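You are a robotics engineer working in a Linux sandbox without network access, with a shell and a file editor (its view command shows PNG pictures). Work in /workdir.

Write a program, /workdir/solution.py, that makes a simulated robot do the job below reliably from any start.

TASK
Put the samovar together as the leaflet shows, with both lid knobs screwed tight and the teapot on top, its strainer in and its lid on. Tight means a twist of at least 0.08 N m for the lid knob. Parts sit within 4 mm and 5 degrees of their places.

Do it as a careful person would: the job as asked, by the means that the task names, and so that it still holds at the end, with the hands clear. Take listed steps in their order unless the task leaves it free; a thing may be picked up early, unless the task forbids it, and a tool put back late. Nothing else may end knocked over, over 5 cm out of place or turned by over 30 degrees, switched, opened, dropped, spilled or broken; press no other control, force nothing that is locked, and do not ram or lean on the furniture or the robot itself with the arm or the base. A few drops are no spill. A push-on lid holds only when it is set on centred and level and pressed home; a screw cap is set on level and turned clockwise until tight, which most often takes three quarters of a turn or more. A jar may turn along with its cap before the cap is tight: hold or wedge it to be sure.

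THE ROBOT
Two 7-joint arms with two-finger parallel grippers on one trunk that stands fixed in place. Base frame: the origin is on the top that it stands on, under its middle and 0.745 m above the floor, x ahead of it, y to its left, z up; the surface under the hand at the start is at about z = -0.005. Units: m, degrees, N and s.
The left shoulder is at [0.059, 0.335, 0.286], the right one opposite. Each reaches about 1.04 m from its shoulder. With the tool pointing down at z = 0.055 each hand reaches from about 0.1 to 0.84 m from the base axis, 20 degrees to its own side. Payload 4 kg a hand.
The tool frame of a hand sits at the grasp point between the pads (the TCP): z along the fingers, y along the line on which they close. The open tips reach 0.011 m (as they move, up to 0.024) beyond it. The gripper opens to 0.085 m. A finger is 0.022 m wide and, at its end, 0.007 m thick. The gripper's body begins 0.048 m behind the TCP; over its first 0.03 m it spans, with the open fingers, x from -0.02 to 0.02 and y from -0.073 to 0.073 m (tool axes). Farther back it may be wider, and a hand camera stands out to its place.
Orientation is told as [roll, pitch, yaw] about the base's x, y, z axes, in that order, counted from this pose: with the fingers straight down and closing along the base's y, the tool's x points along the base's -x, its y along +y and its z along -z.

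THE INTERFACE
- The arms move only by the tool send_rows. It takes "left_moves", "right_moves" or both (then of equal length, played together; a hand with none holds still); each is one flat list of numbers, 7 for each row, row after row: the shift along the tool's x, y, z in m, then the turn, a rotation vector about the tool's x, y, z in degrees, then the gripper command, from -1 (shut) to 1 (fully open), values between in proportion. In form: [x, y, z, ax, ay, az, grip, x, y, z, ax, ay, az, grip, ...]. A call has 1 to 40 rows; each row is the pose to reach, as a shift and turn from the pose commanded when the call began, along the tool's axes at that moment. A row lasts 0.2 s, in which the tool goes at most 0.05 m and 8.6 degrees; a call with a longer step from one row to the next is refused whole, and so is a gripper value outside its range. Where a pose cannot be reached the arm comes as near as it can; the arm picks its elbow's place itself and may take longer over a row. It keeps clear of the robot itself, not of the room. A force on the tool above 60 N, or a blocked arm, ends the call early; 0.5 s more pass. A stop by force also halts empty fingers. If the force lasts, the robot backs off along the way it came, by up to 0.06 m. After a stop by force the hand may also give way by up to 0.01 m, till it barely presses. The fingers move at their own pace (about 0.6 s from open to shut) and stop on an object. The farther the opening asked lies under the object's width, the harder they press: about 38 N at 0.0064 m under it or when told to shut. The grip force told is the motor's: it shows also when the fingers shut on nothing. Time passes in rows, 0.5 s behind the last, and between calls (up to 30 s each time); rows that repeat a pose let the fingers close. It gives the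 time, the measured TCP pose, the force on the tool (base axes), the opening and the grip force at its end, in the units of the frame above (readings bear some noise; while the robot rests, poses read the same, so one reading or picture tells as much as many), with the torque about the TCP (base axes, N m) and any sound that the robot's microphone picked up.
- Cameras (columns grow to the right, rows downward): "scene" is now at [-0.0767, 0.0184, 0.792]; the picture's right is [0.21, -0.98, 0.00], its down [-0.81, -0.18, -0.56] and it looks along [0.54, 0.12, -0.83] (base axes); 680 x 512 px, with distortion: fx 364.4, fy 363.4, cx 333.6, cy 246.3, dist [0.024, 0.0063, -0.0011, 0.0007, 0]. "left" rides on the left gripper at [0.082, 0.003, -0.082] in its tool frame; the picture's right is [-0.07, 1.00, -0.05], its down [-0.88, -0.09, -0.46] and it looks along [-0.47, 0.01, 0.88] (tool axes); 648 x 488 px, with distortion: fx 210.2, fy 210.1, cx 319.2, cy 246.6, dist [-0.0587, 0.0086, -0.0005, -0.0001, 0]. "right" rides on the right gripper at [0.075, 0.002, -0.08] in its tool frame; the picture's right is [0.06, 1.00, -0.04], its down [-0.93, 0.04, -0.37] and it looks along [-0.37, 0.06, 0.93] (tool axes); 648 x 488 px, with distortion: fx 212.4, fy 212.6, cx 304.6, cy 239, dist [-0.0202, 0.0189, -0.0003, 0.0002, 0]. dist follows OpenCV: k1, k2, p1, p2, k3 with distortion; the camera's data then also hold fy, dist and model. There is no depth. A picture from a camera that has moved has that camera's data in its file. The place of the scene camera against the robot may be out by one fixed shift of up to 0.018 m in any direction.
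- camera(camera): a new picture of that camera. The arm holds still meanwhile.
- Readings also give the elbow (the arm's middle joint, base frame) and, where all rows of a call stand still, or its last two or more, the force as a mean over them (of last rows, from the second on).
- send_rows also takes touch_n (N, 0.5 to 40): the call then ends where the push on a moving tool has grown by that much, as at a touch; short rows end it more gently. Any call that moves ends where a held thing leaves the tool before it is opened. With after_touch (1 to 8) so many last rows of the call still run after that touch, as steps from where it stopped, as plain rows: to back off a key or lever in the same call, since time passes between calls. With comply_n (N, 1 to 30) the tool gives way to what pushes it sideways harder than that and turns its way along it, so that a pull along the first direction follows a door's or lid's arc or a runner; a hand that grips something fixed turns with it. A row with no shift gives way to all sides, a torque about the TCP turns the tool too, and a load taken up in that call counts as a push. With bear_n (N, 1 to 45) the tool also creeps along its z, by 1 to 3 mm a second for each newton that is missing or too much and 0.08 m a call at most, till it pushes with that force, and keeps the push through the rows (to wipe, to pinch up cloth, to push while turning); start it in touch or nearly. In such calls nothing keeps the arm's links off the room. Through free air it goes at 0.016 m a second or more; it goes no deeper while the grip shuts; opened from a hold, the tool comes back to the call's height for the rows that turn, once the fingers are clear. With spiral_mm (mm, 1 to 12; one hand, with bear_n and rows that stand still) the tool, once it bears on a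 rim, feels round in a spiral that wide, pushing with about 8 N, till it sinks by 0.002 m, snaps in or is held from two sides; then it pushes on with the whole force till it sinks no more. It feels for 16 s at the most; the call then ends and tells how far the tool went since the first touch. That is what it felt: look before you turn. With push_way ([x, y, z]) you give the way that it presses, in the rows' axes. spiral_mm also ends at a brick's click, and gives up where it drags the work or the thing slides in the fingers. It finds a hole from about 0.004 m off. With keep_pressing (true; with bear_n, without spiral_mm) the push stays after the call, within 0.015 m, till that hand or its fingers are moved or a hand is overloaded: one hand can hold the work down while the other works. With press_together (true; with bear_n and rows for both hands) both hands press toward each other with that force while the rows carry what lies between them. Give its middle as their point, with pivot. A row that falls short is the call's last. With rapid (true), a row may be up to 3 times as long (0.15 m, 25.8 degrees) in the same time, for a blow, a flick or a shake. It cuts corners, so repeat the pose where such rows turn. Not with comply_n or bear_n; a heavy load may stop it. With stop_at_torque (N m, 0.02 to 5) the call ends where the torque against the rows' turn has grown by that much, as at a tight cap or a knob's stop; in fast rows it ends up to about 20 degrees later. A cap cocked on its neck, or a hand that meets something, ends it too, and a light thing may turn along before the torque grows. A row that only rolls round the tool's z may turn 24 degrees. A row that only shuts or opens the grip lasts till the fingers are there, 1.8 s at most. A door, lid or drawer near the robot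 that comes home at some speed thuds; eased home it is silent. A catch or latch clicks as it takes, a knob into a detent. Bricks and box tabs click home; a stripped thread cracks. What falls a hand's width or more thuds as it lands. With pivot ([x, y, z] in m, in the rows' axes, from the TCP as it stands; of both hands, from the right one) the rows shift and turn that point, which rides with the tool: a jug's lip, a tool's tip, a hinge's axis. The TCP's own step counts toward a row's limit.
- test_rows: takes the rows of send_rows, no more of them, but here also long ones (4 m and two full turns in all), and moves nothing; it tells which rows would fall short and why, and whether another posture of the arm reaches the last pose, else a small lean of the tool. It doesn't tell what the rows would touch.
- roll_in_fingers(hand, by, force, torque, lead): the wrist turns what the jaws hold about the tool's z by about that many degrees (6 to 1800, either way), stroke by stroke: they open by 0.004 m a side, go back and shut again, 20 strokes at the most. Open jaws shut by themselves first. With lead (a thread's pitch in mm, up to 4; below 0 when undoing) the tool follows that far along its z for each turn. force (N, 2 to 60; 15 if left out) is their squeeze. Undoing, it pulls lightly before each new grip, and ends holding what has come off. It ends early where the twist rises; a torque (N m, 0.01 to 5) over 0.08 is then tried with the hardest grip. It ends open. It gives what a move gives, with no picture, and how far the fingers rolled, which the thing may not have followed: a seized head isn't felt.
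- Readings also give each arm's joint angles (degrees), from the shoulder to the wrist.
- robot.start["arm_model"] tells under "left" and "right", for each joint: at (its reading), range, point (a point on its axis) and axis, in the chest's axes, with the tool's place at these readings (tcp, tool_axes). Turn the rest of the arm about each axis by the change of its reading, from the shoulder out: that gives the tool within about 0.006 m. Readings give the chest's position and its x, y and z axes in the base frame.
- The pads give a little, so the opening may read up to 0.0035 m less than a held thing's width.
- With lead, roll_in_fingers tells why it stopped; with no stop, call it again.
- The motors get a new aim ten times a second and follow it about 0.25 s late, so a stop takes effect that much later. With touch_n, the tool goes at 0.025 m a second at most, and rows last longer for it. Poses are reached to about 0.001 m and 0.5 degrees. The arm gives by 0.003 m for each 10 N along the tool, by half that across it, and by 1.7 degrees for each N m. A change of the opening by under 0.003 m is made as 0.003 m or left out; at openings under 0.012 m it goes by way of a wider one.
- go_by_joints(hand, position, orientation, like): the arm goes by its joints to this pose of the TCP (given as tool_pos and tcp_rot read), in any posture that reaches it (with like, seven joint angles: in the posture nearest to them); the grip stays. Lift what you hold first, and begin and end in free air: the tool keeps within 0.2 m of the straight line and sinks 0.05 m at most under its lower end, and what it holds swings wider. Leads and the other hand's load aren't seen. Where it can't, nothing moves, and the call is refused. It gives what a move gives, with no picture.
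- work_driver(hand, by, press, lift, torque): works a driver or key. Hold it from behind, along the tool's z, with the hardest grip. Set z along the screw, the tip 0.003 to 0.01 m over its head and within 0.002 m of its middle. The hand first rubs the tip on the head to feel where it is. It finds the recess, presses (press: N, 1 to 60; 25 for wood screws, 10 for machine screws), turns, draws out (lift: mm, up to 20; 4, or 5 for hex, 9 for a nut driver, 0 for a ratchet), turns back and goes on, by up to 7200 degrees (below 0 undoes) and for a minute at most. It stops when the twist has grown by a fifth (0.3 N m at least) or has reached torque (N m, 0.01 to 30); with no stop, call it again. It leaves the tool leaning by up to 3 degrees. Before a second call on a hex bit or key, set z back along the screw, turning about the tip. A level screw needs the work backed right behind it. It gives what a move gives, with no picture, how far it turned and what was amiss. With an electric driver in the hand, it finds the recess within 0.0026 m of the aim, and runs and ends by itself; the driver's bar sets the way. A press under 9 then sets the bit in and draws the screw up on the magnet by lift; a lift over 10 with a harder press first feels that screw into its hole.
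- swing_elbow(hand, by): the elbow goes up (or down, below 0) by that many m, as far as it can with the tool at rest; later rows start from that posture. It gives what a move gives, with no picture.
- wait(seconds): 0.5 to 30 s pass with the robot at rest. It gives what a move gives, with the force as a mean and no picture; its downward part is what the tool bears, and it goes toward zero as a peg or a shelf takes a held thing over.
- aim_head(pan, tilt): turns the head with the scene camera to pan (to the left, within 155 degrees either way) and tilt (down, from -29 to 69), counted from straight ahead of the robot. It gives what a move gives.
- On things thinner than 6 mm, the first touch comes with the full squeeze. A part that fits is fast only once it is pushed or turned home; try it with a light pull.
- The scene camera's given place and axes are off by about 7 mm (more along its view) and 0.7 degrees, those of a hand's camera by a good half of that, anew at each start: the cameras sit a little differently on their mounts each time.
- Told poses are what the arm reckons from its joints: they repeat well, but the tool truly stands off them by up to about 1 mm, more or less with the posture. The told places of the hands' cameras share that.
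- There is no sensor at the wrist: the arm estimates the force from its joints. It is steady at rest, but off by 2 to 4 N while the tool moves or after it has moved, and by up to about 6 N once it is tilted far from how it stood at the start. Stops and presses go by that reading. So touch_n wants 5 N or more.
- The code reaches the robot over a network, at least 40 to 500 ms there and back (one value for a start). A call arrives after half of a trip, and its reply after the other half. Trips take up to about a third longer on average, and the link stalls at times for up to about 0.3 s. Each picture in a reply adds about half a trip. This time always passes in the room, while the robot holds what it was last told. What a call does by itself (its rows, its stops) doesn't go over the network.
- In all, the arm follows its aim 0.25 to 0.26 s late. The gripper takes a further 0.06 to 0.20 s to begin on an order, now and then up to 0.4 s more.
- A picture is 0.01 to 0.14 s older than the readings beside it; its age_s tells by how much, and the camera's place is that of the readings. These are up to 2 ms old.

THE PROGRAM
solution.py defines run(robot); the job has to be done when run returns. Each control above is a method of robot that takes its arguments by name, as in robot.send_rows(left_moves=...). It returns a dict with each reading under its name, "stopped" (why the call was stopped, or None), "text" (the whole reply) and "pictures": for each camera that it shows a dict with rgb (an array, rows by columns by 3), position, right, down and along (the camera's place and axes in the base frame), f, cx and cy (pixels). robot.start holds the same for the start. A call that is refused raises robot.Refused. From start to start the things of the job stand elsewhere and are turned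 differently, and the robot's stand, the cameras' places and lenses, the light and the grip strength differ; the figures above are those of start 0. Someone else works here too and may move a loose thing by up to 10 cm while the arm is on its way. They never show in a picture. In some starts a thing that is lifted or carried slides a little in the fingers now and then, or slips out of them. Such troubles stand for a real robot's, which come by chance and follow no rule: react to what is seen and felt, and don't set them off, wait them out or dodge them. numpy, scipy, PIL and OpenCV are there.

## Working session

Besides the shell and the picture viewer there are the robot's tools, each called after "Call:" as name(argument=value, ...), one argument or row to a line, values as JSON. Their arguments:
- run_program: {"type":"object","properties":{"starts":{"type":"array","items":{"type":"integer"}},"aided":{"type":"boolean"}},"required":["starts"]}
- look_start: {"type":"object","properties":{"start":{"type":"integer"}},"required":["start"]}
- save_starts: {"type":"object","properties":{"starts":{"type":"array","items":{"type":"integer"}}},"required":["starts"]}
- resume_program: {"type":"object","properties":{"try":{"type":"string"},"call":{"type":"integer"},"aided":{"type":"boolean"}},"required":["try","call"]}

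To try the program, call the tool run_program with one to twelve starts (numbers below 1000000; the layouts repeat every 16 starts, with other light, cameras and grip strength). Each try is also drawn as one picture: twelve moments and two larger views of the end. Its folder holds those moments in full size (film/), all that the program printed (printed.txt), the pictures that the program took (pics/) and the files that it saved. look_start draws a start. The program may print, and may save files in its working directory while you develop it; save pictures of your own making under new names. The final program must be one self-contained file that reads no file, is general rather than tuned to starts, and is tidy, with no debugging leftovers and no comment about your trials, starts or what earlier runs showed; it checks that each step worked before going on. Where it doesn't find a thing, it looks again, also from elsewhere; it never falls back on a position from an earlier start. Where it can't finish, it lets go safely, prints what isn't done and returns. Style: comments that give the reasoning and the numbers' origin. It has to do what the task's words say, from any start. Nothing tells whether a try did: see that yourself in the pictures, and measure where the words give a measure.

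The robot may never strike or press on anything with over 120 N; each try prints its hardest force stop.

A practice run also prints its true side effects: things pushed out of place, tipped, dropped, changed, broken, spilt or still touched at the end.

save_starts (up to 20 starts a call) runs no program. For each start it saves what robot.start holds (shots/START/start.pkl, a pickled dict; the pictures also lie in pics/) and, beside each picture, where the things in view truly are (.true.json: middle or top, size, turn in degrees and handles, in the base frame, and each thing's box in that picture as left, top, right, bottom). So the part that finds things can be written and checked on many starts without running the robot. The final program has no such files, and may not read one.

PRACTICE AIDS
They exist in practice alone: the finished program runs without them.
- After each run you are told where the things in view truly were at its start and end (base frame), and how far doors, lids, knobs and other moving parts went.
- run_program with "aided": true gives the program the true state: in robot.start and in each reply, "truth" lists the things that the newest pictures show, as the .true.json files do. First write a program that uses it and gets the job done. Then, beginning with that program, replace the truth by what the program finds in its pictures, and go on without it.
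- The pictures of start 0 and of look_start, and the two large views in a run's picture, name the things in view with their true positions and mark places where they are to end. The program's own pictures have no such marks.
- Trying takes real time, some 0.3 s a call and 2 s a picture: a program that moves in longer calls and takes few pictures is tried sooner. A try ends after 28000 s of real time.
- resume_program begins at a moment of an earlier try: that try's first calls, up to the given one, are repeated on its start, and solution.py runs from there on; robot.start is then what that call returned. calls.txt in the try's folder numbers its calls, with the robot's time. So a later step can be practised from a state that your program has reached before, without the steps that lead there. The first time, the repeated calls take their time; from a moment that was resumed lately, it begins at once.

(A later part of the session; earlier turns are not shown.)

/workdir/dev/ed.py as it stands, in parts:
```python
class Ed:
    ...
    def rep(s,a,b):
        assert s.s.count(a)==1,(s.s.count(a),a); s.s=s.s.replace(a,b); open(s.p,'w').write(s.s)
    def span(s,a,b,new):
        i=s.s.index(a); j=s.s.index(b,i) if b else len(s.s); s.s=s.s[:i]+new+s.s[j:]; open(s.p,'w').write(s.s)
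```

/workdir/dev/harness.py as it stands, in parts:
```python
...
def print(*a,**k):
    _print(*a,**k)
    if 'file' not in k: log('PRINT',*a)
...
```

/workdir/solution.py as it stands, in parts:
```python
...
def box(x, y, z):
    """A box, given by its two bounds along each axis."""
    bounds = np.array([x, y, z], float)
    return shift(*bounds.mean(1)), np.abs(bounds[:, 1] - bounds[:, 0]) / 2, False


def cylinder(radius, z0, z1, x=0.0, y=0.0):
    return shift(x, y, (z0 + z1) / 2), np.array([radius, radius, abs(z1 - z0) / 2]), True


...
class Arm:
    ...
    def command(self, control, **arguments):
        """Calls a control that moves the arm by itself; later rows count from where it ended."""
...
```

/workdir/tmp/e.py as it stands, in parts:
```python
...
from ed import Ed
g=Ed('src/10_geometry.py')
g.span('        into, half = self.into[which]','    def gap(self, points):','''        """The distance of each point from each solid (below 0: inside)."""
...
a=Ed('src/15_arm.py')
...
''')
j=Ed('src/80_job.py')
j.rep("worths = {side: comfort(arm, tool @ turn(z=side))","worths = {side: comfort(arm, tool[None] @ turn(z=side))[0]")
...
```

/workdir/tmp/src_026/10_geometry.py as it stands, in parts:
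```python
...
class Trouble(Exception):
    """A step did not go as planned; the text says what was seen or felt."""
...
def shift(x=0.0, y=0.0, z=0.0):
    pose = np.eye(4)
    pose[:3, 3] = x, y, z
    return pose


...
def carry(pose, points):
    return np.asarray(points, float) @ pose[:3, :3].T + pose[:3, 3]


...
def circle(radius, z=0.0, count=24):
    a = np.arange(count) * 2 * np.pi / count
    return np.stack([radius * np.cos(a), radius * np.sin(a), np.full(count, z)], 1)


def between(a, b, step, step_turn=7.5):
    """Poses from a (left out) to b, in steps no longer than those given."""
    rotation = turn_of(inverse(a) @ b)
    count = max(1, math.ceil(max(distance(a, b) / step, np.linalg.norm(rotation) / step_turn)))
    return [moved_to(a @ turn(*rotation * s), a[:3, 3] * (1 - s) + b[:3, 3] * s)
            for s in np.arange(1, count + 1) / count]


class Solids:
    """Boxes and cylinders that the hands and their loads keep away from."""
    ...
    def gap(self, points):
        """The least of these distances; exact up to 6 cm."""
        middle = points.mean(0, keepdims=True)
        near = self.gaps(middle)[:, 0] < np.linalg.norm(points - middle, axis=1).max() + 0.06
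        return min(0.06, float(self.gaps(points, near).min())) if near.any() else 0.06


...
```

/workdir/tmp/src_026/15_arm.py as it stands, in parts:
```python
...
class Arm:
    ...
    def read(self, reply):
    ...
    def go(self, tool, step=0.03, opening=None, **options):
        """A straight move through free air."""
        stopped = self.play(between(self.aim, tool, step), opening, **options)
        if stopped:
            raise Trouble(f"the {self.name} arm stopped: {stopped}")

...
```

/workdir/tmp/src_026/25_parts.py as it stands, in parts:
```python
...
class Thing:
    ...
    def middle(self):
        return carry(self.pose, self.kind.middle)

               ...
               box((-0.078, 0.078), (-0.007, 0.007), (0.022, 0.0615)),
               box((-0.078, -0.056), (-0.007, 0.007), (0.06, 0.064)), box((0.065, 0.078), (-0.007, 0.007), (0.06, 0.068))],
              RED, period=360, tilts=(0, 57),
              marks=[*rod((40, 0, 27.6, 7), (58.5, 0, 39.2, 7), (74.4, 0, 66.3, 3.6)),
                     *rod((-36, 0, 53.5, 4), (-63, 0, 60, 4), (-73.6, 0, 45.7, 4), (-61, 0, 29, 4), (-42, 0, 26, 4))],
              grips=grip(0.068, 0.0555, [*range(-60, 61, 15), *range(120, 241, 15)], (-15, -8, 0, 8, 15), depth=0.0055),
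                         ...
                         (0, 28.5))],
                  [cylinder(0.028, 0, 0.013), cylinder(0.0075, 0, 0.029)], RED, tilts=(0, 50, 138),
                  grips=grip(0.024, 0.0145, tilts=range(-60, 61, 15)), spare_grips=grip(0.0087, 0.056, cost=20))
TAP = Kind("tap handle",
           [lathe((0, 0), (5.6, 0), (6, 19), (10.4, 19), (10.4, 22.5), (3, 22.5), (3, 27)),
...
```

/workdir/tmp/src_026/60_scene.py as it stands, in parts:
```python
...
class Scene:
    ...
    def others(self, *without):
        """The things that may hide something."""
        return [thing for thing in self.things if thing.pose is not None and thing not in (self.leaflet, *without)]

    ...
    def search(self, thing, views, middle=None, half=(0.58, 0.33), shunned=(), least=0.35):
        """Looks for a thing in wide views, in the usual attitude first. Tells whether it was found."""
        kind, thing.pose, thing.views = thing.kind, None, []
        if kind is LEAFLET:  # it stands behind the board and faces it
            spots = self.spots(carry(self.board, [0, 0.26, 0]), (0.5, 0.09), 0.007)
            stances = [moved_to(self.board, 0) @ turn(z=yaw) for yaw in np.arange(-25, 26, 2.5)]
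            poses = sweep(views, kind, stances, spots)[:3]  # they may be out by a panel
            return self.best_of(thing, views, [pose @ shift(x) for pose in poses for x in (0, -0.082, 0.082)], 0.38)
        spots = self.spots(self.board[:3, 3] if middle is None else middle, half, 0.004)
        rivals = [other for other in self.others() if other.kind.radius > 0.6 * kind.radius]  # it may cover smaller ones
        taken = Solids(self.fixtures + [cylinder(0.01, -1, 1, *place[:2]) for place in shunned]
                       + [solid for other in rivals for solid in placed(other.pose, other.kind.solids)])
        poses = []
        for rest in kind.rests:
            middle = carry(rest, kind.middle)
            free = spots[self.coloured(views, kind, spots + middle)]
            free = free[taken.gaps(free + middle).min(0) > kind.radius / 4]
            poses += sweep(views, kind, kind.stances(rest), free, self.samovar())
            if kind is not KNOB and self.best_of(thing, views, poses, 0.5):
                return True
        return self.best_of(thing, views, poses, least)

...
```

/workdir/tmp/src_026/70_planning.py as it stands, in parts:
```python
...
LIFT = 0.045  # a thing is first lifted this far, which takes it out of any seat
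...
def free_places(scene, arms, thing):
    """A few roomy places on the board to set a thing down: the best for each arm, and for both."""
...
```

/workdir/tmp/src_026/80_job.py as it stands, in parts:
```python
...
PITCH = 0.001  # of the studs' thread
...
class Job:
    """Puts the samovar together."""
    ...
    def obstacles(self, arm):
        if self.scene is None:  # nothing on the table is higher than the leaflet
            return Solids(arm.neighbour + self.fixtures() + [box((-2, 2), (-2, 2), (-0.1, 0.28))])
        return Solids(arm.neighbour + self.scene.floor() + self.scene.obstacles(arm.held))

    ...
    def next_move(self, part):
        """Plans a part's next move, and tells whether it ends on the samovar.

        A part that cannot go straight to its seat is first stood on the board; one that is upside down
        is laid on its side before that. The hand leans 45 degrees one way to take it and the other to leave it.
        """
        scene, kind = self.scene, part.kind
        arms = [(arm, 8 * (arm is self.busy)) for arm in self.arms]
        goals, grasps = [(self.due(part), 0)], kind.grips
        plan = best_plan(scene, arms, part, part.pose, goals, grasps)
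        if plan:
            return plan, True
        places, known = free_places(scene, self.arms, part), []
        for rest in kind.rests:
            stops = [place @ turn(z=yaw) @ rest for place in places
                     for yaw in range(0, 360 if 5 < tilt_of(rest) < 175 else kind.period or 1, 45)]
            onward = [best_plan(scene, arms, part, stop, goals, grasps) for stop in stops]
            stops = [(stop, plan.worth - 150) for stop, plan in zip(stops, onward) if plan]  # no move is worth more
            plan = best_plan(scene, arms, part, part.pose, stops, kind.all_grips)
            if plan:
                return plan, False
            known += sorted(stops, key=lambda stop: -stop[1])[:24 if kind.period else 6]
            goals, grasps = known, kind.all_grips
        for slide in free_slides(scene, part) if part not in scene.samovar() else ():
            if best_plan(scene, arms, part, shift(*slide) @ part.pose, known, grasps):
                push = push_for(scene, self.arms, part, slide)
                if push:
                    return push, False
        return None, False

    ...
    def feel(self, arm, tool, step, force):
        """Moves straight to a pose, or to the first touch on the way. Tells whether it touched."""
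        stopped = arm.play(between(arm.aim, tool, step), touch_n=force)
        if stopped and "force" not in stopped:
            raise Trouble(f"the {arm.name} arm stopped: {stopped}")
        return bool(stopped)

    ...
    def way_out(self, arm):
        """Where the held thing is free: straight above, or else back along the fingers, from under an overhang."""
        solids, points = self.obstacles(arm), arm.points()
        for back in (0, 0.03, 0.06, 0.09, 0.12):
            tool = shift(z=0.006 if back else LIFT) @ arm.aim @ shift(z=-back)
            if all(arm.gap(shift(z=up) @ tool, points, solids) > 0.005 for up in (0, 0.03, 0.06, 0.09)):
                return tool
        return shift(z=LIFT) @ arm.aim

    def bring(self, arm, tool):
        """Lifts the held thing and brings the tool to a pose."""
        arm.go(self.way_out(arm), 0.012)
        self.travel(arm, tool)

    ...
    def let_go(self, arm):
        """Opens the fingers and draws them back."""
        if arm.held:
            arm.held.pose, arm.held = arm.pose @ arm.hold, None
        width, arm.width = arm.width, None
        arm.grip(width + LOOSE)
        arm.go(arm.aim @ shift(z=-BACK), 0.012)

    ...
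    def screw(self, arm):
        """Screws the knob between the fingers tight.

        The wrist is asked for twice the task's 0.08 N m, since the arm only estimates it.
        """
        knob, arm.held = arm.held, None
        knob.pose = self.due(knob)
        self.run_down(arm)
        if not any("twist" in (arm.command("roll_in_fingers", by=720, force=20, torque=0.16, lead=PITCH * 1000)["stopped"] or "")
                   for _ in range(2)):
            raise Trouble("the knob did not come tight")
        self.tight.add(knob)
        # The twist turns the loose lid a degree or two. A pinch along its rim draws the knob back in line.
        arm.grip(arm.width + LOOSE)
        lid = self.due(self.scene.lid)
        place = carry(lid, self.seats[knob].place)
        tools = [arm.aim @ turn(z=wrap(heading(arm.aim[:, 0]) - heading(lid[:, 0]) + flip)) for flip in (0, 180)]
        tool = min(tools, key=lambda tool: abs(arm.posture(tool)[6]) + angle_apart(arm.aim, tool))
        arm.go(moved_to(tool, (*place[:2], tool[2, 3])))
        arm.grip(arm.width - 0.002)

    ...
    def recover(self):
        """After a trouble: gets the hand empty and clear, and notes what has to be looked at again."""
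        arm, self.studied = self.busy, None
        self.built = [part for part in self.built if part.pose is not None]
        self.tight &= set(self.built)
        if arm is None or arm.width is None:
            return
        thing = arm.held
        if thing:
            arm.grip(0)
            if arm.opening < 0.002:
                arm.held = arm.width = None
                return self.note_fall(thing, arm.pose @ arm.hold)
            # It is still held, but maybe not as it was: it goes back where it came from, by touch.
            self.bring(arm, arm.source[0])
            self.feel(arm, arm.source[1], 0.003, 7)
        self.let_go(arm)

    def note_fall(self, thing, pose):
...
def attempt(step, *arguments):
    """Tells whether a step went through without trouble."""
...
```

```bash
cd /workdir && export OMP_NUM_THREADS=1 OPENBLAS_NUM_THREADS=1 && grep -v " level \|PRINT\|recover\|== adv" runs/026_start257/log.txt | tail -70 | head -36 | cut -c1-170; cat dev/mc.py
```

```text
  71  176.7 study right lid ->  err[-0.   0.1 -0.5] tilt 0.3/0 yaw 1.3 at [ 0.673 -0.271  0.022] like 0.67 
  71  176.7 prepare lid -> plan(121 right grasp(w0.048 tilt 0) to [ 0.408 -0.068  0.158] tilt 0) True  
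  74  182.0 still_there lid True 0.4 mm like 0.70
  76  185.9 still_there lid True 0.2 mm like 0.70
  77  188.0 close_on right lid grasp(w0.048 tilt 0) ->  0.0475 q[ 15  57 -20  66  19  60  24] F[ 1.2 -0.7  0.7] 
  78  188.0 REF right lid [[0.5,-0.86603,0.0,0.00053],[-0.86603,-0.5,0.0,0.0],[0.0,0.0,-1.0,0.03997],[0.0,0.0,0.0,1.0]]
  81  194.3 check_hold right ->  err[ 0.2 -0.4 -0.2] tilt 0.2/0 yaw 0.8 like 0.63 moved [ 0.1  0.3 -0.1] [-0.1 -0.   0.3] 
  84  199.6 lower right  0.0150 -> -0.0004 off [0.2 0.2] q[ 34  24   5  98  -2  58 -41] F[-2.1 -0.4  1.7] 
  90  208.9 pin_askew lid True err[-0.1 -0.8 -0.3] tilt 0.3/0 yaw -0.9 like 0.62
  90  208.9 inspect right lid ->  tap:0.7/-0.8 lid:0.8/-1.3 
  96  222.1 study right lid knob ->  err[ 0.1 -0.6 -0.3] tilt 90.0/90 at [0.519 0.113 0.017] like 0.55 
  96  222.1 prepare lid knob -> plan(23 right grasp(w0.025 tilt 90) to [ 0.635 -0.193  0.017] tilt 90) False  [8s]
  99  229.8 still_there lid knob True 0.3 mm like 0.58
 101  233.7 still_there lid knob True 0.5 mm like 0.67
 102  235.8 close_on right lid knob grasp(w0.025 tilt 90) ->  0.0248 q[ 40  60   9  60  -8  60 -38] F[ 0.6 -1.2  0.5] 
 103  235.8 REF right lid knob [[-0.0,-0.0,-1.0,0.01946],[1.0,-0.0,0.0,0.0],[-0.0,-1.0,0.0,0.01921],[0.0,0.0,0.0,1.0]]
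 105  241.1 ! send_rows practice drop  
 105  241.1 advance lid knob TROUBLE the right arm stopped: practice drop like -1.00
 106  243.8 note_fall lid knob  ->  at [ 0.6254 -0.1107  0.1219] 
 118  260.4 seek lid knob ->  err[-1.7 -0.9 -0.7] tilt 90.1/90 like 0.56 
 122  293.0 study right lid knob ->  err[-0.6 -1.  -0.5] tilt 101.6/90 at [ 0.467 -0.02   0.016] like 0.63 
 122  293.0 prepare lid knob TROUBLE no hand can take the lid knob where it lies like 0.63
 122  293.0 advance lid knob TROUBLE no hand can take the lid knob where it lies like 0.63
 127  331.8 study right lid knob ->  err[-3.1 -4.6 -6.6] tilt 81.3/90 at [ 0.465 -0.024  0.01 ] like 0.52 
 127  331.8 prepare lid knob TROUBLE no hand can take the lid knob where it lies like 0.52
 127  331.8 advance lid knob TROUBLE no hand can take the lid knob where it lies like 0.52
 132  372.1 study right lid knob ->  err[-3.8 -0.3 -2.2] tilt 90.0/90 at [ 0.464 -0.02   0.015] like 0.42 
 132  372.1 prepare lid knob TROUBLE no hand can take the lid knob where it lies like 0.36
 132  372.1 advance lid knob TROUBLE no hand can take the lid knob where it lies like 0.36
 137  411.7 study right lid knob ->  err[-1.4 -3.1 -2.3] tilt 90.1/90 at [ 0.467 -0.022  0.015] like 0.42 
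 137  411.7 prepare lid knob TROUBLE no hand can take the lid knob where it lies like 0.40
 137  411.7 advance lid knob TROUBLE no hand can take the lid knob where it lies like 0.40
 142  451.5 study right lid knob ->  err[-3.1 -0.7 -2.1] tilt 90.0/90 at [ 0.465 -0.02   0.015] like 0.46 
 142  451.5 prepare lid knob TROUBLE no hand can take the lid knob where it lies like 0.43
 142  451.5 advance lid knob TROUBLE no hand can take the lid knob where it lies like 0.43
 147  491.2 study right lid knob ->  err[-1.5 -2.9 -2.7] tilt 90.1/90 at [ 0.467 -0.022  0.014] like 0.42 
"""mc.py PARTINDEX MODE SEED N: a part lies anywhere (MODE near: beside the body) in any rest."""
import sys; A=sys.argv[1:]; sys.argv=sys.argv[:1]
exec(open('/workdir/dev/dry.py').read())
k,mode,seed,N=int(A[0]),A[1],int(A[2]),int(A[3])
for i in range(seed,seed+N):
    rng=np.random.default_rng(i); n=int(rng.integers(16)); note=[]
    def change(j,part):
        sc=j.scene; kind=part.kind; S=Solids(sc.obstacles(part))
        while True:
            rest=kind.rests[-1 if kind is TEAPOT_LID else min(len(kind.rests)-1,int(rng.choice([1,1,1,1,2,3])))]
            if mode=='near': p=carry(sc.body.pose@turn(z=rng.uniform(0,360)),[rng.uniform(0.07,0.15),0,0])
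            else: p=carry(sc.board,[rng.uniform(-0.42,0.42),rng.uniform(-0.19,0.22),0])
            p=sc.spots(p,(0,0),0.01)[0]; P=shift(*p)@turn(z=rng.uniform(0,360))@rest
            if p[2]<0.05 and S.gap(carry(P,kind.skin))>0.001: break
        part.pose=P; note.append(f'{carry(inverse(sc.body.pose),p)[:2].round(3)} {p[:2].round(2)} t{tilt_of(P):.0f} h{heading((inverse(sc.body.pose)@P)[:,2]):.0f}')
    r=dry(n,change,[k]); print(i,n,*note,r,flush=True)
```

```bash
cd /workdir && export OMP_NUM_THREADS=1 OPENBLAS_NUM_THREADS=1 && cat dev/ed.py dev/dry.py && cat > tmp/e1.py <<'E'
import sys; sys.path.insert(0,'dev')
from ed import Ed
e=Ed('src/80_job.py')
e.rep('''        """Where the held thing is free: straight above, or else back along the fingers, from under an overhang."""
        solids, points = self.obstacles(arm), arm.points()
        for back in (0, 0.03, 0.06, 0.09, 0.12):
            tool = shift(z=0.006 if back else LIFT) @ arm.aim @ shift(z=-back)
            if all(arm.gap(shift(z=up) @ tool, points, solids) > 0.005 for up in (0, 0.03, 0.06, 0.09)):
                return tool
        return shift(z=LIFT) @ arm.aim
''','''        """Where the held thing is free to rise: straight above, or else out from under an overhang."""
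        solids, points = self.obstacles(arm), arm.points()
        tools = [shift(z=LIFT) @ arm.aim]
        tools += [shift(z=0.006) @ arm.aim @ shift(z=-back) for back in (0.03, 0.06, 0.09, 0.12)]
        tools += [shift(*way) @ arm.aim for far in (0.02, 0.05) for up in (LIFT, 0.02) for way in circle(far, up, 12)]
        gaps = []
        for tool in tools:
            gaps.append(min(arm.gap(shift(z=up) @ tool, points, solids) for up in np.arange(0, 0.13, 0.02)))
            if tool is not tools[0] and any(arm.gap(pose, points, solids) < 0
                                            for pose in between(arm.aim, tool, 0.01)[1:]):
                gaps[-1] = -math.inf
            if gaps[-1] > 0.005:
                break
        return tools[np.argmax(gaps)]
''')
e.rep('''            # It is still held, but maybe not as it was: it goes back where it came from, by touch.
            self.bring(arm, arm.source[0])
            self.feel(arm, arm.source[1], 0.003, 7)
        self.let_go(arm)
''','''            self.put_back(arm)
        self.let_go(arm)

    def put_back(self, arm):
        """Lowers a thing that may not sit in the fingers as it did, by touch: where it came from, or on a free place."""
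        thing = arm.held
        foot = np.array([*thing.middle[:2], carry(thing.pose, thing.kind.skin)[:, 2].min()])
        arm.go(self.way_out(arm), 0.012)
        for place in [shift(*foot), *free_places(self.scene, [arm], thing)]:
            over, down = (shift(*place[:3, 3] - foot) @ tool for tool in arm.source)
            if attempt(self.travel, arm, over):
                return self.feel(arm, down, 0.003, 7)
        raise Trouble(f"the {thing.kind.name} cannot be put down")
''')
E
python3 tmp/e1.py; grep -n "source" src/*.py
```

```text
class Ed:
    def __init__(s,p): s.p='/workdir/'+p; s.s=open(s.p).read()
    def rep(s,a,b):
        assert s.s.count(a)==1,(s.s.count(a),a); s.s=s.s.replace(a,b); open(s.p,'w').write(s.s)
    def span(s,a,b,new):
        i=s.s.index(a); j=s.s.index(b,i) if b else len(s.s); s.s=s.s[:i]+new+s.s[j:]; open(s.p,'w').write(s.s)
"""Planning alone, on a kinematic robot with perfect sight: dry.py START..."""
exec(open('/workdir/dev/lab.py').read())
from fake import Fake
import traceback
def dry(n,change=None,only=None):
    F=Fake(n); j=Job(F); out=[]
    F.roll_in_fingers=lambda **k:{**F.r,'stopped':'twist','fingers rolled':1000}
    F.swing_elbow=F.go_by_joints=lambda **k:F.r
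    F.hook=lambda h,r:r.__setitem__(h+'_elbow',j.arms[h=='right'].links(tool_of(r,h))[1])
    B,tints,P=load(f'/workdir/data/scene{n}.pkl')
    for a in j.arms: j.park(a)
    j.look=lambda arm=None:types.SimpleNamespace(camera=arm and arm.name)
    if not only: out.append(f'{len(j.survey(B))}v')
    sc=j.scene=Scene(B,[],j.fixtures()); j.seats=seats_of(sc)
    for t,p in zip(sc.things,P): t.pose=p
    sc.pin_down=sc.pin_askew=lambda *a:True; globals()['still_there']=lambda *a:True
    j.refit=j.level=j.check_hold=lambda *a:None
    globals()['fit']=lambda v,s,p,*a:p
    def close_on(a,t,g): a.grip(g.width)
    j.close_on=close_on; lower=j.lower; j.lower=lambda a,g,h:lower(a,shift(z=0.0015)@g,h)
    pick=j.pick
    def logged(a,t,g,c): out.append(f'{t.kind.name[:3]+t.kind.name[-1]}:{a.name[0]}{lean_of(t.pose@g.pose):.0f}/{lean_of(g.pose):.0f}'+'w'*(g.cost>5)); pick(a,t,g,c)
    push=j.push
    def pushed(t,*p):
        push(t,*p); w=(p[2]-p[1])[:3,3]; far=0.03*round((np.linalg.norm(w)-0.012)/0.03)
        out.append(f'PUSH{p[0].name[0]}{lean_of(p[1]):.0f}/{far*100:.0f}'); t.pose=shift(*unit(w)*far)@t.pose
    j.push=pushed
    j.pick=logged; t0=time.time()
    for k,part in enumerate(j.seats):
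        try:
            if only and k not in only: raise StopIteration
            if change: change(j,part)
            for _ in range(8):
                if not j.sits(part): j.advance(part)
            if not j.sits(part): raise Trouble('loops')
        except StopIteration: pass
        except Trouble as e: out.append(f'<{e}>'); [setattr(a,'held',None) for a in j.arms]
        if part not in j.built: part.pose=j.due(part); j.built.append(part)
    return f'{F.r["t"]:.0f}s cpu{time.time()-t0:.0f} '+' '.join(out)
if __name__=='__main__':
    for n in map(int,sys.argv[1:]): print(n,dry(n),flush=True)
src/15_arm.py:62:        self.source = None  # the tool's way back to where they took it,
src/40_views.py:50:        source = cv2.initUndistortRectifyMap(self.lens, np.array(picture.get("dist", [0.0] * 5)), None, self.lens,
src/40_views.py:52:        self.rgb = np.float32(cv2.remap(np.ascontiguousarray(picture["rgb"], np.uint8), source, None, cv2.INTER_CUBIC))
src/40_views.py:53:        self.frame = np.pad(((source >= 2) & (source <= np.subtract(self.size, 3))).all(2)[2:-2, 2:-2], 2)
src/80_job.py:374:        arm.source = self.way_out(arm), tool
src/80_job.py:557:            over, down = (shift(*place[:3, 3] - foot) @ tool for tool in arm.source)
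```

```bash
cd /workdir && export OMP_NUM_THREADS=1 OPENBLAS_NUM_THREADS=1 && cat > tmp/e2.py <<'E'
import sys; sys.path.insert(0,'dev')
from ed import Ed
e=Ed('src/80_job.py')
e.span('''        gaps = []
        for tool in tools:''','''    def bring(''','''        gaps = []
        for tool in tools:
            way = between(arm.aim, tool, 0.01) if gaps else []  # the straight lift may begin inside a seat
            free = all(arm.gap(pose, points, solids) > 0 for pose in way)
            gaps.append(min(arm.gap(shift(z=0.02 * k) @ tool, points, solids) for k in range(7)) if free else -math.inf)
            if gaps[-1] > 0.005:
                break
        return tools[np.argmax(gaps)]

''')
e=Ed('dev/mc.py')
e.rep("            if mode=='near':","            if os.environ.get('UPRIGHT'): rest=kind.rests[0]\n            if mode=='near':")
e.rep("rng.uniform(0.07,0.15)","rng.uniform(0.07,0.15+kind.radius*bool(os.environ.get('UPRIGHT')))")
E
python3 tmp/e2.py; (UPRIGHT=1 timeout 500 python3 dev/mc.py 5 near 0 20 > tmp/m5.txt & UPRIGHT=1 timeout 500 python3 dev/mc.py 1 near 0 20 > tmp/m1.txt; wait); cat tmp/m5.txt tmp/m1.txt
```

```text
0 13 [ 0.144 -0.088] [0.35 0.14] t0 h-44 58s cpu2 teat:r0/0
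1 7 [-0.181  0.095] [ 0.68 -0.01] t0 h-42 54s cpu1 teat:l8/8
2 13 [-0.028  0.175] [ 0.3  -0.17] t0 h-44 59s cpu2 teat:l0/0
3 12 [0.017 0.199] [ 0.25 -0.15] t0 h-38 57s cpu2 teat:l15/15
4 11 [-0.228 -0.016] [ 0.58 -0.18] t0 h-54 55s cpu1 teat:r0/0
5 10 [-0.101  0.091] [ 0.4  -0.22] t0 h-42 48s cpu2 teat:l8/8 <the left arm has no free way to [ 0.39 -0.09  0.31]>
6 7 [-0.121 -0.133] [0.64 0.22] t0 h-42 49s cpu1 teat:l0/0
7 15 [ 0.156 -0.118] [0.35 0.11] t0 h-53 53s cpu1 teat:r0/0
8 11 [-0.109  0.089] [ 0.42 -0.18] t0 h-54 64s cpu2 teat:l8/8
9 6 [-0.039  0.163] [ 0.32 -0.2 ] t0 h-68 62s cpu1 teat:l0/0
10 12 [0.054 0.197] [ 0.22 -0.12] t0 h-38 56s cpu1 teat:l0/0
11 2 [-0.168  0.001] [ 0.48 -0.14] t0 h-53 59s cpu2 teat:r0/0
12 9 [0.022 0.178] [ 0.18 -0.18] t0 h-34 58s cpu2 teat:l0/0
13 14 [ 0.16  -0.056] [0.29 0.14] t0 h-54 60s cpu2 teat:r8/8
14 2 [-0.185 -0.058] [ 0.54 -0.11] t0 h-53 54s cpu2 teat:r0/0
15 14 [ 0.051 -0.115] [0.41 0.11] t0 h-54 83s cpu6 teat:r12/12w teat:r0/0
16 8 [0.21  0.029] [0.3  0.09] t0 h-43 59s cpu1 teat:r8/8
17 11 [0.085 0.136] [ 0.25 -0.08] t0 h-54 57s cpu1 teat:l0/0
18 14 [-0.161 -0.068] [ 0.54 -0.06] t0 h-54 58s cpu1 teat:l0/0
19 9 [-0.143  0.091] [ 0.35 -0.25] t0 h-34 63s cpu2 teat:l0/0
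0 13 [-0.219 -0.062] [ 0.6  -0.12] t0 h-44 52s cpu1 lidd:r0/0
1 7 [-0.185  0.097] [ 0.68 -0.01] t0 h-42 53s cpu1 lidd:r0/0
2 13 [-0.156 -0.173] [0.63 0.  ] t0 h-44 54s cpu1 lidd:r0/0
3 12 [-0.197  0.036] [ 0.51 -0.18] t0 h-38 57s cpu2 lidd:l0/0
4 11 [-0.234 -0.017] [ 0.58 -0.18] t0 h-54 53s cpu1 lidd:r0/0
5 10 [-0.194  0.065] [ 0.49 -0.27] t0 h-42 50s cpu1 lidd:r0/0
6 7 [-0.16   0.072] [0.66 0.01] t0 h-42 53s cpu2 lidd:l0/0
7 15 [-0.219  0.047] [ 0.53 -0.26] t0 h-53 51s cpu1 lidd:r0/0
8 11 [-0.165  0.051] [ 0.49 -0.19] t0 h-54 53s cpu2 lidd:r10/10
9 6 [-0.042 -0.158] [0.54 0.03] t0 h-68 56s cpu2 lidd:l0/0
10 12 [-0.175 -0.09 ] [ 0.58 -0.07] t0 h-38 52s cpu1 lidd:r0/0
11 2 [-0.171  0.001] [ 0.49 -0.14] t0 h-53 58s cpu2 lidd:r10/10
12 9 [0.022 0.182] [ 0.17 -0.18] t0 h-34 62s cpu3 lidd:l0/0
13 14 [-0.153 -0.053] [ 0.53 -0.07] t0 h-54 61s cpu2 lidd:r20/20
14 2 [-0.189 -0.059] [ 0.54 -0.12] t0 h-53 54s cpu1 lidd:r0/0
15 14 [0.116 0.152] [ 0.19 -0.04] t0 h-54 51s cpu1 lidd:l0/0
16 8 [0.105 0.154] [ 0.4  -0.04] t0 h-43 48s cpu1 lidd:l0/0
17 11 [0.015 0.18 ] [ 0.27 -0.16] t0 h-54 53s cpu1 lidd:l0/0
18 14 [-0.164 -0.07 ] [ 0.55 -0.06] t0 h-54 57s cpu2 lidd:l0/0
19 9 [-0.15  -0.016] [ 0.43 -0.19] t0 h-34 65s cpu3 lidd:r30/30
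```

```bash
cd /workdir && export OMP_NUM_THREADS=1 OPENBLAS_NUM_THREADS=1 && cat > tmp/e3.py <<'E'
import sys; sys.path.insert(0,'dev')
from ed import Ed
e=Ed('src/80_job.py')
e.rep('''        tools += [shift(*way) @ arm.aim for far in (0.02, 0.05) for up in (LIFT, 0.02) for way in circle(far, up, 12)]
''','''        tools += [shift(*way) @ arm.aim for far, up in ((0.02, LIFT), (0.05, LIFT), (0.05, 0.02), (0.1, 0.02))
                  for way in circle(far, up, 12)]
''')
E
python3 tmp/e3.py; (UPRIGHT=1 timeout 500 python3 dev/mc.py 5 near 5 60 > tmp/m5.txt & (for p in 4 6 7; do UPRIGHT=1 timeout 170 python3 dev/mc.py $p near 0 25; done > tmp/m1.txt); wait); wc -l tmp/m5.txt tmp/m1.txt; grep "<" tmp/m5.txt tmp/m1.txt
```

```text
  60 tmp/m5.txt
  71 tmp/m1.txt
 131 total
tmp/m5.txt:5 10 [-0.101  0.091] [ 0.4  -0.22] t0 h-42 48s cpu2 teat:l8/8 <the left arm has no free way to [ 0.39 -0.09  0.31]>
tmp/m1.txt:5 10 [ 0.049 -0.129] [0.43 0.04] t0 h-42 41s cpu2 cron:r0/0 <the right arm has no free way to [ 0.39 -0.13  0.26]>
tmp/m1.txt:15 14 [ 0.046 -0.106] [0.41 0.1 ] t0 h-54 39s cpu2 cron:r10/10 <the right arm has no free way to [ 0.38 -0.05  0.27]>
tmp/m1.txt:1 7 [-0.044  0.107] [ 0.54 -0.01] t0 h-42 51s cpu4 tead:r30/30 <the right arm has no free way to [0.51 0.09 0.34]>
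tmp/m1.txt:18 14 [-0.02  -0.098] [0.46 0.05] t0 h-54 22s cpu112 <no hand can take the teapot lid where it lies>
```

```bash
cd /workdir && export OMP_NUM_THREADS=1 OPENBLAS_NUM_THREADS=1 && cat > tmp/mcdbg.py <<'E'
import sys
src=open('/workdir/dev/mc.py').read()
src=src.replace("k,mode,seed,N=","""_wo=Job.way_out
def wo(j,a):
    t=_wo(j,a); S=j.obstacles(a); P=a.points()
    print('way',(t-a.aim)[:3,3],'start',round(a.gap(a.aim,P,S),4),[round(a.gap(shift(z=0.02*k)@t,P,S),3) for k in range(12)])
    ex=Solids(a.neighbour+j.scene.obstacles(a.held)); print('  nofloor',round(a.gap(a.aim,P,ex),4),[round(a.gap(shift(z=0.005*k)@a.aim,P,ex),3) for k in range(12)])
    return t
Job.way_out=wo
k,mode,seed,N=""")
exec(src)
E
export UPRIGHT=1; python3 tmp/mcdbg.py 5 near 5 1;  python3 tmp/mcdbg.py 4 near 5 1; python3 tmp/mcdbg.py 4 near 15 1; python3 tmp/mcdbg.py 7 near 1 1
```

```text
way [-0.002  -0.0037  0.0357] start -0.0 [0.007, 0.006, 0.006, 0.005, 0.005, 0.007, 0.016, 0.027, 0.04, np.float32(0.052), np.float32(0.051), np.float32(0.051)]
  nofloor 0.0081 [0.008, 0.008, 0.008, 0.008, 0.009, 0.009, 0.007, 0.004, 0.004, 0.003, 0.003, 0.002]
way [-0.002  -0.0037  0.0357] start -0.0 [0.007, 0.006, 0.006, 0.005, 0.005, 0.007, 0.016, 0.027, 0.04, np.float32(0.052), np.float32(0.051), np.float32(0.051)]
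  nofloor 0.0081 [0.008, 0.008, 0.008, 0.008, 0.009, 0.009, 0.007, 0.004, 0.004, 0.003, 0.003, 0.002]
5 10 [-0.101  0.091] [ 0.4  -0.22] t0 h-42 48s cpu2 teat:l8/8 <the left arm has no free way to [ 0.39 -0.09  0.31]>
way [-0.01    0.0173  0.045 ] start -0.0 [0.013, 0.004, 0.005, 0.012, 0.018, 0.022, 0.036, 0.042, 0.055, 0.06, 0.06, 0.06]
  nofloor 0.0003 [0.0, 0.001, -0.002, -0.002, -0.004, -0.006, -0.006, -0.006, -0.005, -0.007, -0.007, -0.007]
way [-0.01    0.0173  0.045 ] start -0.0 [0.013, 0.004, 0.005, 0.012, 0.018, 0.022, 0.036, 0.042, 0.055, 0.06, 0.06, 0.06]
  nofloor 0.0003 [0.0, 0.001, -0.002, -0.002, -0.004, -0.006, -0.006, -0.006, -0.005, -0.007, -0.007, -0.007]
5 10 [ 0.049 -0.129] [0.43 0.04] t0 h-42 41s cpu2 cron:r0/0 <the right arm has no free way to [ 0.39 -0.13  0.26]>
way [0.    0.    0.045] start 0.0 [-0.015, -0.016, -0.016, -0.016, -0.004, -0.0, 0.002, 0.022, 0.042, np.float32(0.055), np.float32(0.054), np.float32(0.054)]
  nofloor 0.0019 [0.002, -0.003, -0.007, -0.007, -0.007, -0.007, -0.007, -0.007, -0.01, -0.015, -0.016, -0.016]
way [0.    0.    0.045] start 0.0 [-0.015, -0.016, -0.016, -0.016, -0.004, -0.0, 0.002, 0.022, 0.042, np.float32(0.055), np.float32(0.054), np.float32(0.054)]
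  nofloor 0.0019 [0.002, -0.003, -0.007, -0.007, -0.007, -0.007, -0.007, -0.007, -0.01, -0.015, -0.016, -0.016]
15 14 [ 0.046 -0.106] [0.41 0.1 ] t0 h-54 39s cpu2 cron:r10/10 <the right arm has no free way to [ 0.38 -0.05  0.27]>
way [0.    0.    0.045] start -0.009 [0.012, 0.011, 0.0, 0.0, 0.0, -0.0, 0.002, 0.016, 0.034, 0.042, 0.042, 0.046]
  nofloor 0.0183 [0.018, 0.018, 0.018, 0.018, 0.018, 0.019, 0.021, 0.019, 0.015, 0.012, 0.011, 0.011]
way [0.    0.    0.045] start -0.009 [0.012, 0.011, 0.0, 0.0, 0.0, -0.0, 0.002, 0.016, 0.034, 0.042, 0.042, 0.046]
  nofloor 0.0183 [0.018, 0.018, 0.018, 0.018, 0.018, 0.019, 0.021, 0.019, 0.015, 0.012, 0.011, 0.011]
1 7 [-0.044  0.107] [ 0.54 -0.01] t0 h-42 51s cpu4 tead:r30/30 <the right arm has no free way to [0.51 0.09 0.34]>
```

```bash
cd /workdir && export OMP_NUM_THREADS=1 OPENBLAS_NUM_THREADS=1 && cat > tmp/e4.py <<'E'
import sys; sys.path.insert(0,'dev')
from ed import Ed
e=Ed('src/80_job.py')
e.rep("(0.05, 0.02), (0.1, 0.02))","(0.05, 0.02), (0.1, 0.003))")
e.rep("arm.gap(pose, points, solids) > 0 for","arm.gap(pose, points, solids) > -0.001 for")
e.rep("if gaps[-1] > 0.005:","if gaps[-1] > 0.008:")
E
python3 tmp/e4.py; export UPRIGHT=1; (python3 tmp/mcdbg.py 5 near 5 1;  python3 tmp/mcdbg.py 4 near 5 1; python3 tmp/mcdbg.py 4 near 15 1; python3 tmp/mcdbg.py 7 near 1 1) | grep -v nofloor | uniq | cut -c1-150; cat dev/realdrops.py; cat dev/falls.py
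```

```text
way [-0.004  -0.0073  0.0654] start -0.0 [0.009, 0.009, 0.009, 0.009, 0.014, 0.023, 0.035, 0.05, np.float32(0.052), np.float32(0.051), np.float32(0.05
5 10 [-0.101  0.091] [ 0.4  -0.22] t0 h-42 66s cpu2 teat:l8/8
way [0.025  0.0433 0.045 ] start -0.0 [0.012, 0.014, 0.021, 0.023, 0.035, 0.043, np.float32(0.054), np.float32(0.054), np.float32(0.054), np.float32(0
5 10 [ 0.049 -0.129] [0.43 0.04] t0 h-42 60s cpu2 cron:r0/0
way [0.    0.05  0.045] start 0.0 [0.022, 0.017, 0.017, 0.02, 0.03, 0.033, 0.045, np.float32(0.051), np.float32(0.051), np.float32(0.051), np.float32(
15 14 [ 0.046 -0.106] [0.41 0.1 ] t0 h-54 58s cpu2 cron:r10/10
way [ 0.0141 -0.0265  0.058 ] start -0.009 [0.027, 0.03, 0.03, 0.03, 0.03, 0.029, 0.033, 0.046, np.float32(0.056), np.float32(0.057), np.float32(0.057
1 7 [-0.044  0.107] [ 0.54 -0.01] t0 h-42 68s cpu4 tead:r30/30
import re,glob
for f in sorted(glob.glob('runs/*/log.txt')):
    held=None; L=open(f).read().splitlines()
    for i,l in enumerate(L):
        m=re.search(r'close_on \w+ ([a-z ]+) grasp\((.*?)\)',l)
        if m: held=m[1]+' '+m[2]
        if '! send_rows' in l and 'left the tool' in l:
            nxt=next((re.search(r'tilt [\d.]+/(\d+)',x)[1] for x in L[i:] if (' seek ' in x or ' study ' in x) and held and held.split(' w')[0] in x and re.search(r'tilt [\d.]+/(\d+)',x)),'?')
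            nf=next((re.search(r'at (\[.*\])',x)[1] for x in L[i:i+8] if 'note_fall' in x),'')
            print(f[5:-8],l.split()[0],held,nf,'->',nxt)
"""Where dropped things ended."""
exec(open('/workdir/dev/lab.py').read())
import re
for d in sys.argv[1:]:
    L=open(d+'/log.txt').read().splitlines(); R={n:r for n,name,kw,r in replies(d)}
    for i,l in enumerate(L):
        m=re.match(r'\s*(\d+)\s+[\d.]+ note_fall (.*?)\s+->\s+at \[(.*)\]',l)
        if not m: continue
        n,name,p=int(m[1]),m[2],np.array(m[3].split(),float); real='practice' not in L[i-1]; out=''
        for k in range(n+4,n+40):
            ts=[t for t in R.get(k,{}).get('truth') or [] if t['name']==NAMES.get(name,name)]
            if ts: t=min(ts,key=lambda t:math.dist(t['centre'][:2],p[:2])+(t['centre'][2]>.1)*.1); out=f"{np.round(t['centre'],3)} d={math.dist(t['centre'][:2],p[:2]):.2f} tilt {t['tilt']}"; break
        print(d[5:],'REAL' if real else 'prac',name,p.round(2),'->',out)
```

```bash
cd /workdir && awk 'length>120{print FILENAME":"FNR": "length}' src/*.py; cat dev/build.py; cat src/20_shapes.py
```

```text
src/25_parts.py:118: 123
src/60_scene.py:117: 121
src/80_job.py:490: 129
src/80_job.py:552: 121
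"""build.py [final | STATEFILE]"""
import glob,sys,base64,zlib
src='\n\n\n'.join(open(f).read().strip('\n') for f in sorted(glob.glob('/workdir/src/*.py')))+'\n'
arg=sys.argv[1] if len(sys.argv)>1 else None
if arg!='final':
    src+='\nDROPS=%s\n'%__import__('os').environ.get('DROPS','{}')
    src+='\nRESUME=%r\n'%(base64.b64encode(zlib.compress(open(arg,'rb').read())) if arg else None)+open('/workdir/dev/harness.py').read()
open('/workdir/solution.py','w').write(src); print(len(src.splitlines()),'lines')


# --------------------------------------------------------------------------------------
# The parts. Their measures are read from close pictures, with the board's grid as the rule.
# --------------------------------------------------------------------------------------

def lathe(*profile, pose=shift()):
    """A turned shape: (radius, height) in mm, from the underside outward, up and in again."""
    return pose, np.array(profile) / 1000


def rod(*stops):
    """Round bars that join stops, each given as x, y, z and radius in mm."""
    lathes = []
    for (*a, radius_a), (*b, radius_b) in zip(stops, stops[1:]):
        length = math.dist(a, b)
        lathes.append(lathe((0, 0), (radius_a, 0), (radius_b, length), (0, length),
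                            pose=shift(*np.divide(a, 1000)) @ swing(UP, np.subtract(b, a))))
    return lathes


class Shape:
    """What a thing looks like: the edges that its turned shapes show from a given place.

    A small thing's inner edges blur. It is known by its silhouette alone, and by its `tone`:
    a mix of red, green and blue that is higher inside the silhouette than outside.
    """

    def __init__(self, lathes, tone=None):
        self.tone = tone
        cones, corners, walls = [], [], []
        for pose, profile in lathes:
            axes = pose[:3, :3]
            spacing = 0.012 * math.sqrt((np.ptp(profile, axis=0) * [2, 1]).max())  # 1 mm on a stud, 5 on the body
            normals = unit(np.diff(profile, axis=0)[:, ::-1] * [1, -1])
            for a, b, normal in zip(profile, profile[1:], normals):
                height = b[1] - a[1] or 1e-5
                cones.append([*carry(pose, a[1] * UP), *axes[:, 2] * np.sign(height), abs(height), a[0], b[0]])
                count = round(math.dist(a, b) / spacing)
                for s in (np.arange(count) + 0.5) / max(count, 1):
                    radius, z = a + (b - a) * s
                    if abs(normal[0]) > 0.05:
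                        walls.append([*carry(pose, z * UP), *axes[:, 2], radius, *normal])
            for (radius, z), before, after in zip(profile[1:], normals, normals[1:]):
                out = circle(1, 0, math.ceil(2 * np.pi * radius / spacing)) @ axes.T
                corners.append(np.hstack([carry(pose, z * UP) + radius * out, np.cross(axes[:, 2], out)]
                                         + [n[0] * out + n[1] * axes[:, 2] for n in (before, after)]))
        self.cones, self.corners, self.walls = np.array(cones), np.vstack(corners), np.array(walls)

    def hides(self, points, eye):
        """Which points lie behind the shape; all in its own frame."""
        foot, axis, (height, r0, r1) = self.cones[:, :3], self.cones[:, 3:6], self.cones[:, 6:].T
        slope, ways, start = (r1 - r0) / height, points - eye, eye - foot
        level, climb = (start * axis).sum(1), ways @ axis.T
        radius = r0 + slope * level
        # A ray meets a cone where a t^2 + 2 b t + c = 0; t is 1 at the point.
        a = (ways ** 2).sum(1, keepdims=True) - climb ** 2 * (1 + slope ** 2)
        b = ways @ start.T - climb * (level + slope * radius)
        c = (start ** 2).sum(1) - level ** 2 - radius ** 2
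        hidden = np.zeros(len(points), bool)
        with np.errstate(invalid="ignore", divide="ignore"):
            root = np.sqrt(b * b - a * c)
            for t in ((-b - root) / a, (-b + root) / a):
                hidden |= ((t > 0) & (t < 1) & (np.abs(level + t * climb - height / 2) <= height / 2)).any(1)
        return hidden

    def edges(self, eye):
        """Points on the outlines and sharp corners seen from `eye`, and the edges' directions there."""
        place, tangent, before, after = np.split(self.corners, 4, axis=1)
        faces = [((eye - place) * normal).sum(1) > 0 for normal in (before, after)]
        sharp = (before * after).sum(1) < 0.7
        kept = (faces[0] != faces[1]) | (faces[0] & sharp)
        found = [(place[kept], tangent[kept], unit(before + after)[kept])]
        middle, axis, radius, outward, upward = np.split(self.walls, [3, 6, 7, 8], axis=1)
        above = ((eye - middle) * axis).sum(1, keepdims=True)
        aside = eye - middle - above * axis
        grazing = (radius - upward * above / outward) / (np.linalg.norm(aside, axis=1, keepdims=True) + 1e-9)
        kept = np.abs(grazing[:, 0]) < 1
        for side in (-1, 1):
            out = grazing * unit(aside) + side * np.sqrt(np.abs(1 - grazing ** 2)) * np.cross(axis, unit(aside))
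            found.append(((middle + radius * out)[kept], (outward * axis - upward * out)[kept],
                          (outward * out + upward * axis)[kept]))
        points, tangents, normals = map(np.vstack, zip(*found))
        beside = points + 0.0003 * normals
        seen = ~self.hides(2 * beside - eye if self.tone else beside, eye)
        tangents *= np.sign((np.cross(tangents, points - eye) * normals).sum(1, keepdims=True))  # clockwise
        return points[seen], tangents[seen]
```

```bash
cd /workdir && export OMP_NUM_THREADS=1 OPENBLAS_NUM_THREADS=1 && cat > tmp/e5.py <<'E'
import sys; sys.path.insert(0,'dev')
from ed import Ed
e=Ed('src/25_parts.py')
e.rep('''               box((-0.078, -0.056), (-0.007, 0.007), (0.06, 0.064)), box((0.065, 0.078), (-0.007, 0.007), (0.06, 0.068))],
              RED, period=360, tilts=(0, 57),
''','''               box((-0.078, -0.056), (-0.007, 0.007), (0.06, 0.064)),
               box((0.065, 0.078), (-0.007, 0.007), (0.06, 0.068))],
              RED, period=360, tilts=(0, 57),  # on its foot, or on the cone above that
''')
e.rep('''[cylinder(0.028, 0, 0.013), cylinder(0.0075, 0, 0.029)], RED, tilts=(0, 50, 138),
''','''[cylinder(0.028, 0, 0.013), cylinder(0.0075, 0, 0.029)], RED,
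                  tilts=(0, 50, 138),  # on its plug, on plug and brim, or on brim and knob
''')
e=Ed('src/60_scene.py')
e.rep('''        rivals = [other for other in self.others() if other.kind.radius > 0.6 * kind.radius]  # it may cover smaller ones
''','''        rivals = [other for other in self.others() if other.kind.radius > 0.6 * kind.radius]  # it may cover the rest
''')
e=Ed('src/80_job.py')
e.rep('''        if not any("twist" in (arm.command("roll_in_fingers", by=720, force=20, torque=0.16, lead=PITCH * 1000)["stopped"] or "")
                   for _ in range(2)):
''','''        rolls = (arm.command("roll_in_fingers", by=720, force=20, torque=0.16, lead=PITCH * 1000) for _ in range(2))
        if not any("twist" in (roll["stopped"] or "") for roll in rolls):
''')
e.rep('''"""Lowers a thing that may not sit in the fingers as it did, by touch: where it came from, or on a free place."""''',
'''"""Lowers a thing that may have slid in the fingers, by touch: where it came from, or on a free place."""''')
e.rep('''        is laid on its side before that. The hand leans 45 degrees one way to take it and the other to leave it.
''','''        is laid on its side before that. The hand leans 45 degrees one way to take it and the other to leave it.
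        One that no hand can take where it lies is pushed to where one can.
''')
E
python3 tmp/e5.py; head -30 solution.py; ls src; python3 dev/build.py; python3 dev/dry.py 0 1 2 11
```

```text
import collections
import copy
import functools
import itertools
import math

import cv2
import numpy as np
from scipy import ndimage
from scipy.optimize import least_squares
from scipy.spatial.transform import Rotation


class Trouble(Exception):
    """A step did not go as planned; the text says what was seen or felt."""


# --------------------------------------------------------------------------------------
# Geometry. Lengths are in m, angles in degrees, and a pose is a 4 x 4 matrix.
# --------------------------------------------------------------------------------------

UP = np.array([0.0, 0.0, 1.0])
FINGERS_DOWN = np.diag([-1.0, 1.0, -1.0, 1.0])  # the tool at roll, pitch and yaw 0


def unit(v):
    return np.asarray(v, float) / (np.linalg.norm(v, axis=-1, keepdims=True) + 1e-12)


def wrap(angle, period=360.0):
10_geometry.py
15_arm.py
20_shapes.py
25_parts.py
40_views.py
50_finding.py
60_scene.py
70_planning.py
80_job.py
2094 lines
0 658s cpu25 11v tape:r1/0w lidd:r0/0 lidb:r0/90 lidb:r45/45 lidb:r0/0 lidb:r15/105 lidb:r30/60 lidb:r0/0 cron:r0/0 teat:r0/0 strr:r15/15 tead:r15/15
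1 676s cpu27 11v tape:r1/0w lidd:r0/0 lidb:r0/90 lidb:r45/45 lidb:r0/0 lidb:r0/90 lidb:r45/45 lidb:r0/0 cron:r0/0 teat:r0/0 strr:r15/15 tead:r0/0
2 678s cpu25 11v tape:r0/0w lidd:r1/0 lidb:r0/90 lidb:r45/45 lidb:r0/0 lidb:l21/90 lidb:l45/45 lidb:l0/0 cron:l0/0 teat:r1/0 strr:r1/0 tead:r18/45
11 623s cpu18 11v tape:r0/0w lidd:r0/0 lidb:r45/135 lidb:r30/60 lidb:r0/0 lidb:r30/60 lidb:r0/0 cron:r1/0 teat:r1/0 strr:r15/15 tead:r0/0
```

```bash
cd /workdir && cat > tmp/e6.py <<'E'
import sys; sys.path.insert(0,'dev')
from ed import Ed
e=Ed('src/10_geometry.py')
e.rep('''import collections
import copy''','''"""Puts a samovar together in its leaflet's order: tap handle, lid, two knobs, crown, teapot, strainer, teapot lid.

The gridded board under the parts serves to set the three cameras right. Each thing is then found, and measured
from close by, by fitting the edges of its shape to the pictures. A part is looked at before it is taken, in the
fingers, and after it has been set on. What has moved, slipped out or sits amiss is found and done again.
"""

import collections
import copy''')
E
python3 tmp/e6.py; python3 dev/build.py; cp -r src tmp/src_027
```

```text
2101 lines
```

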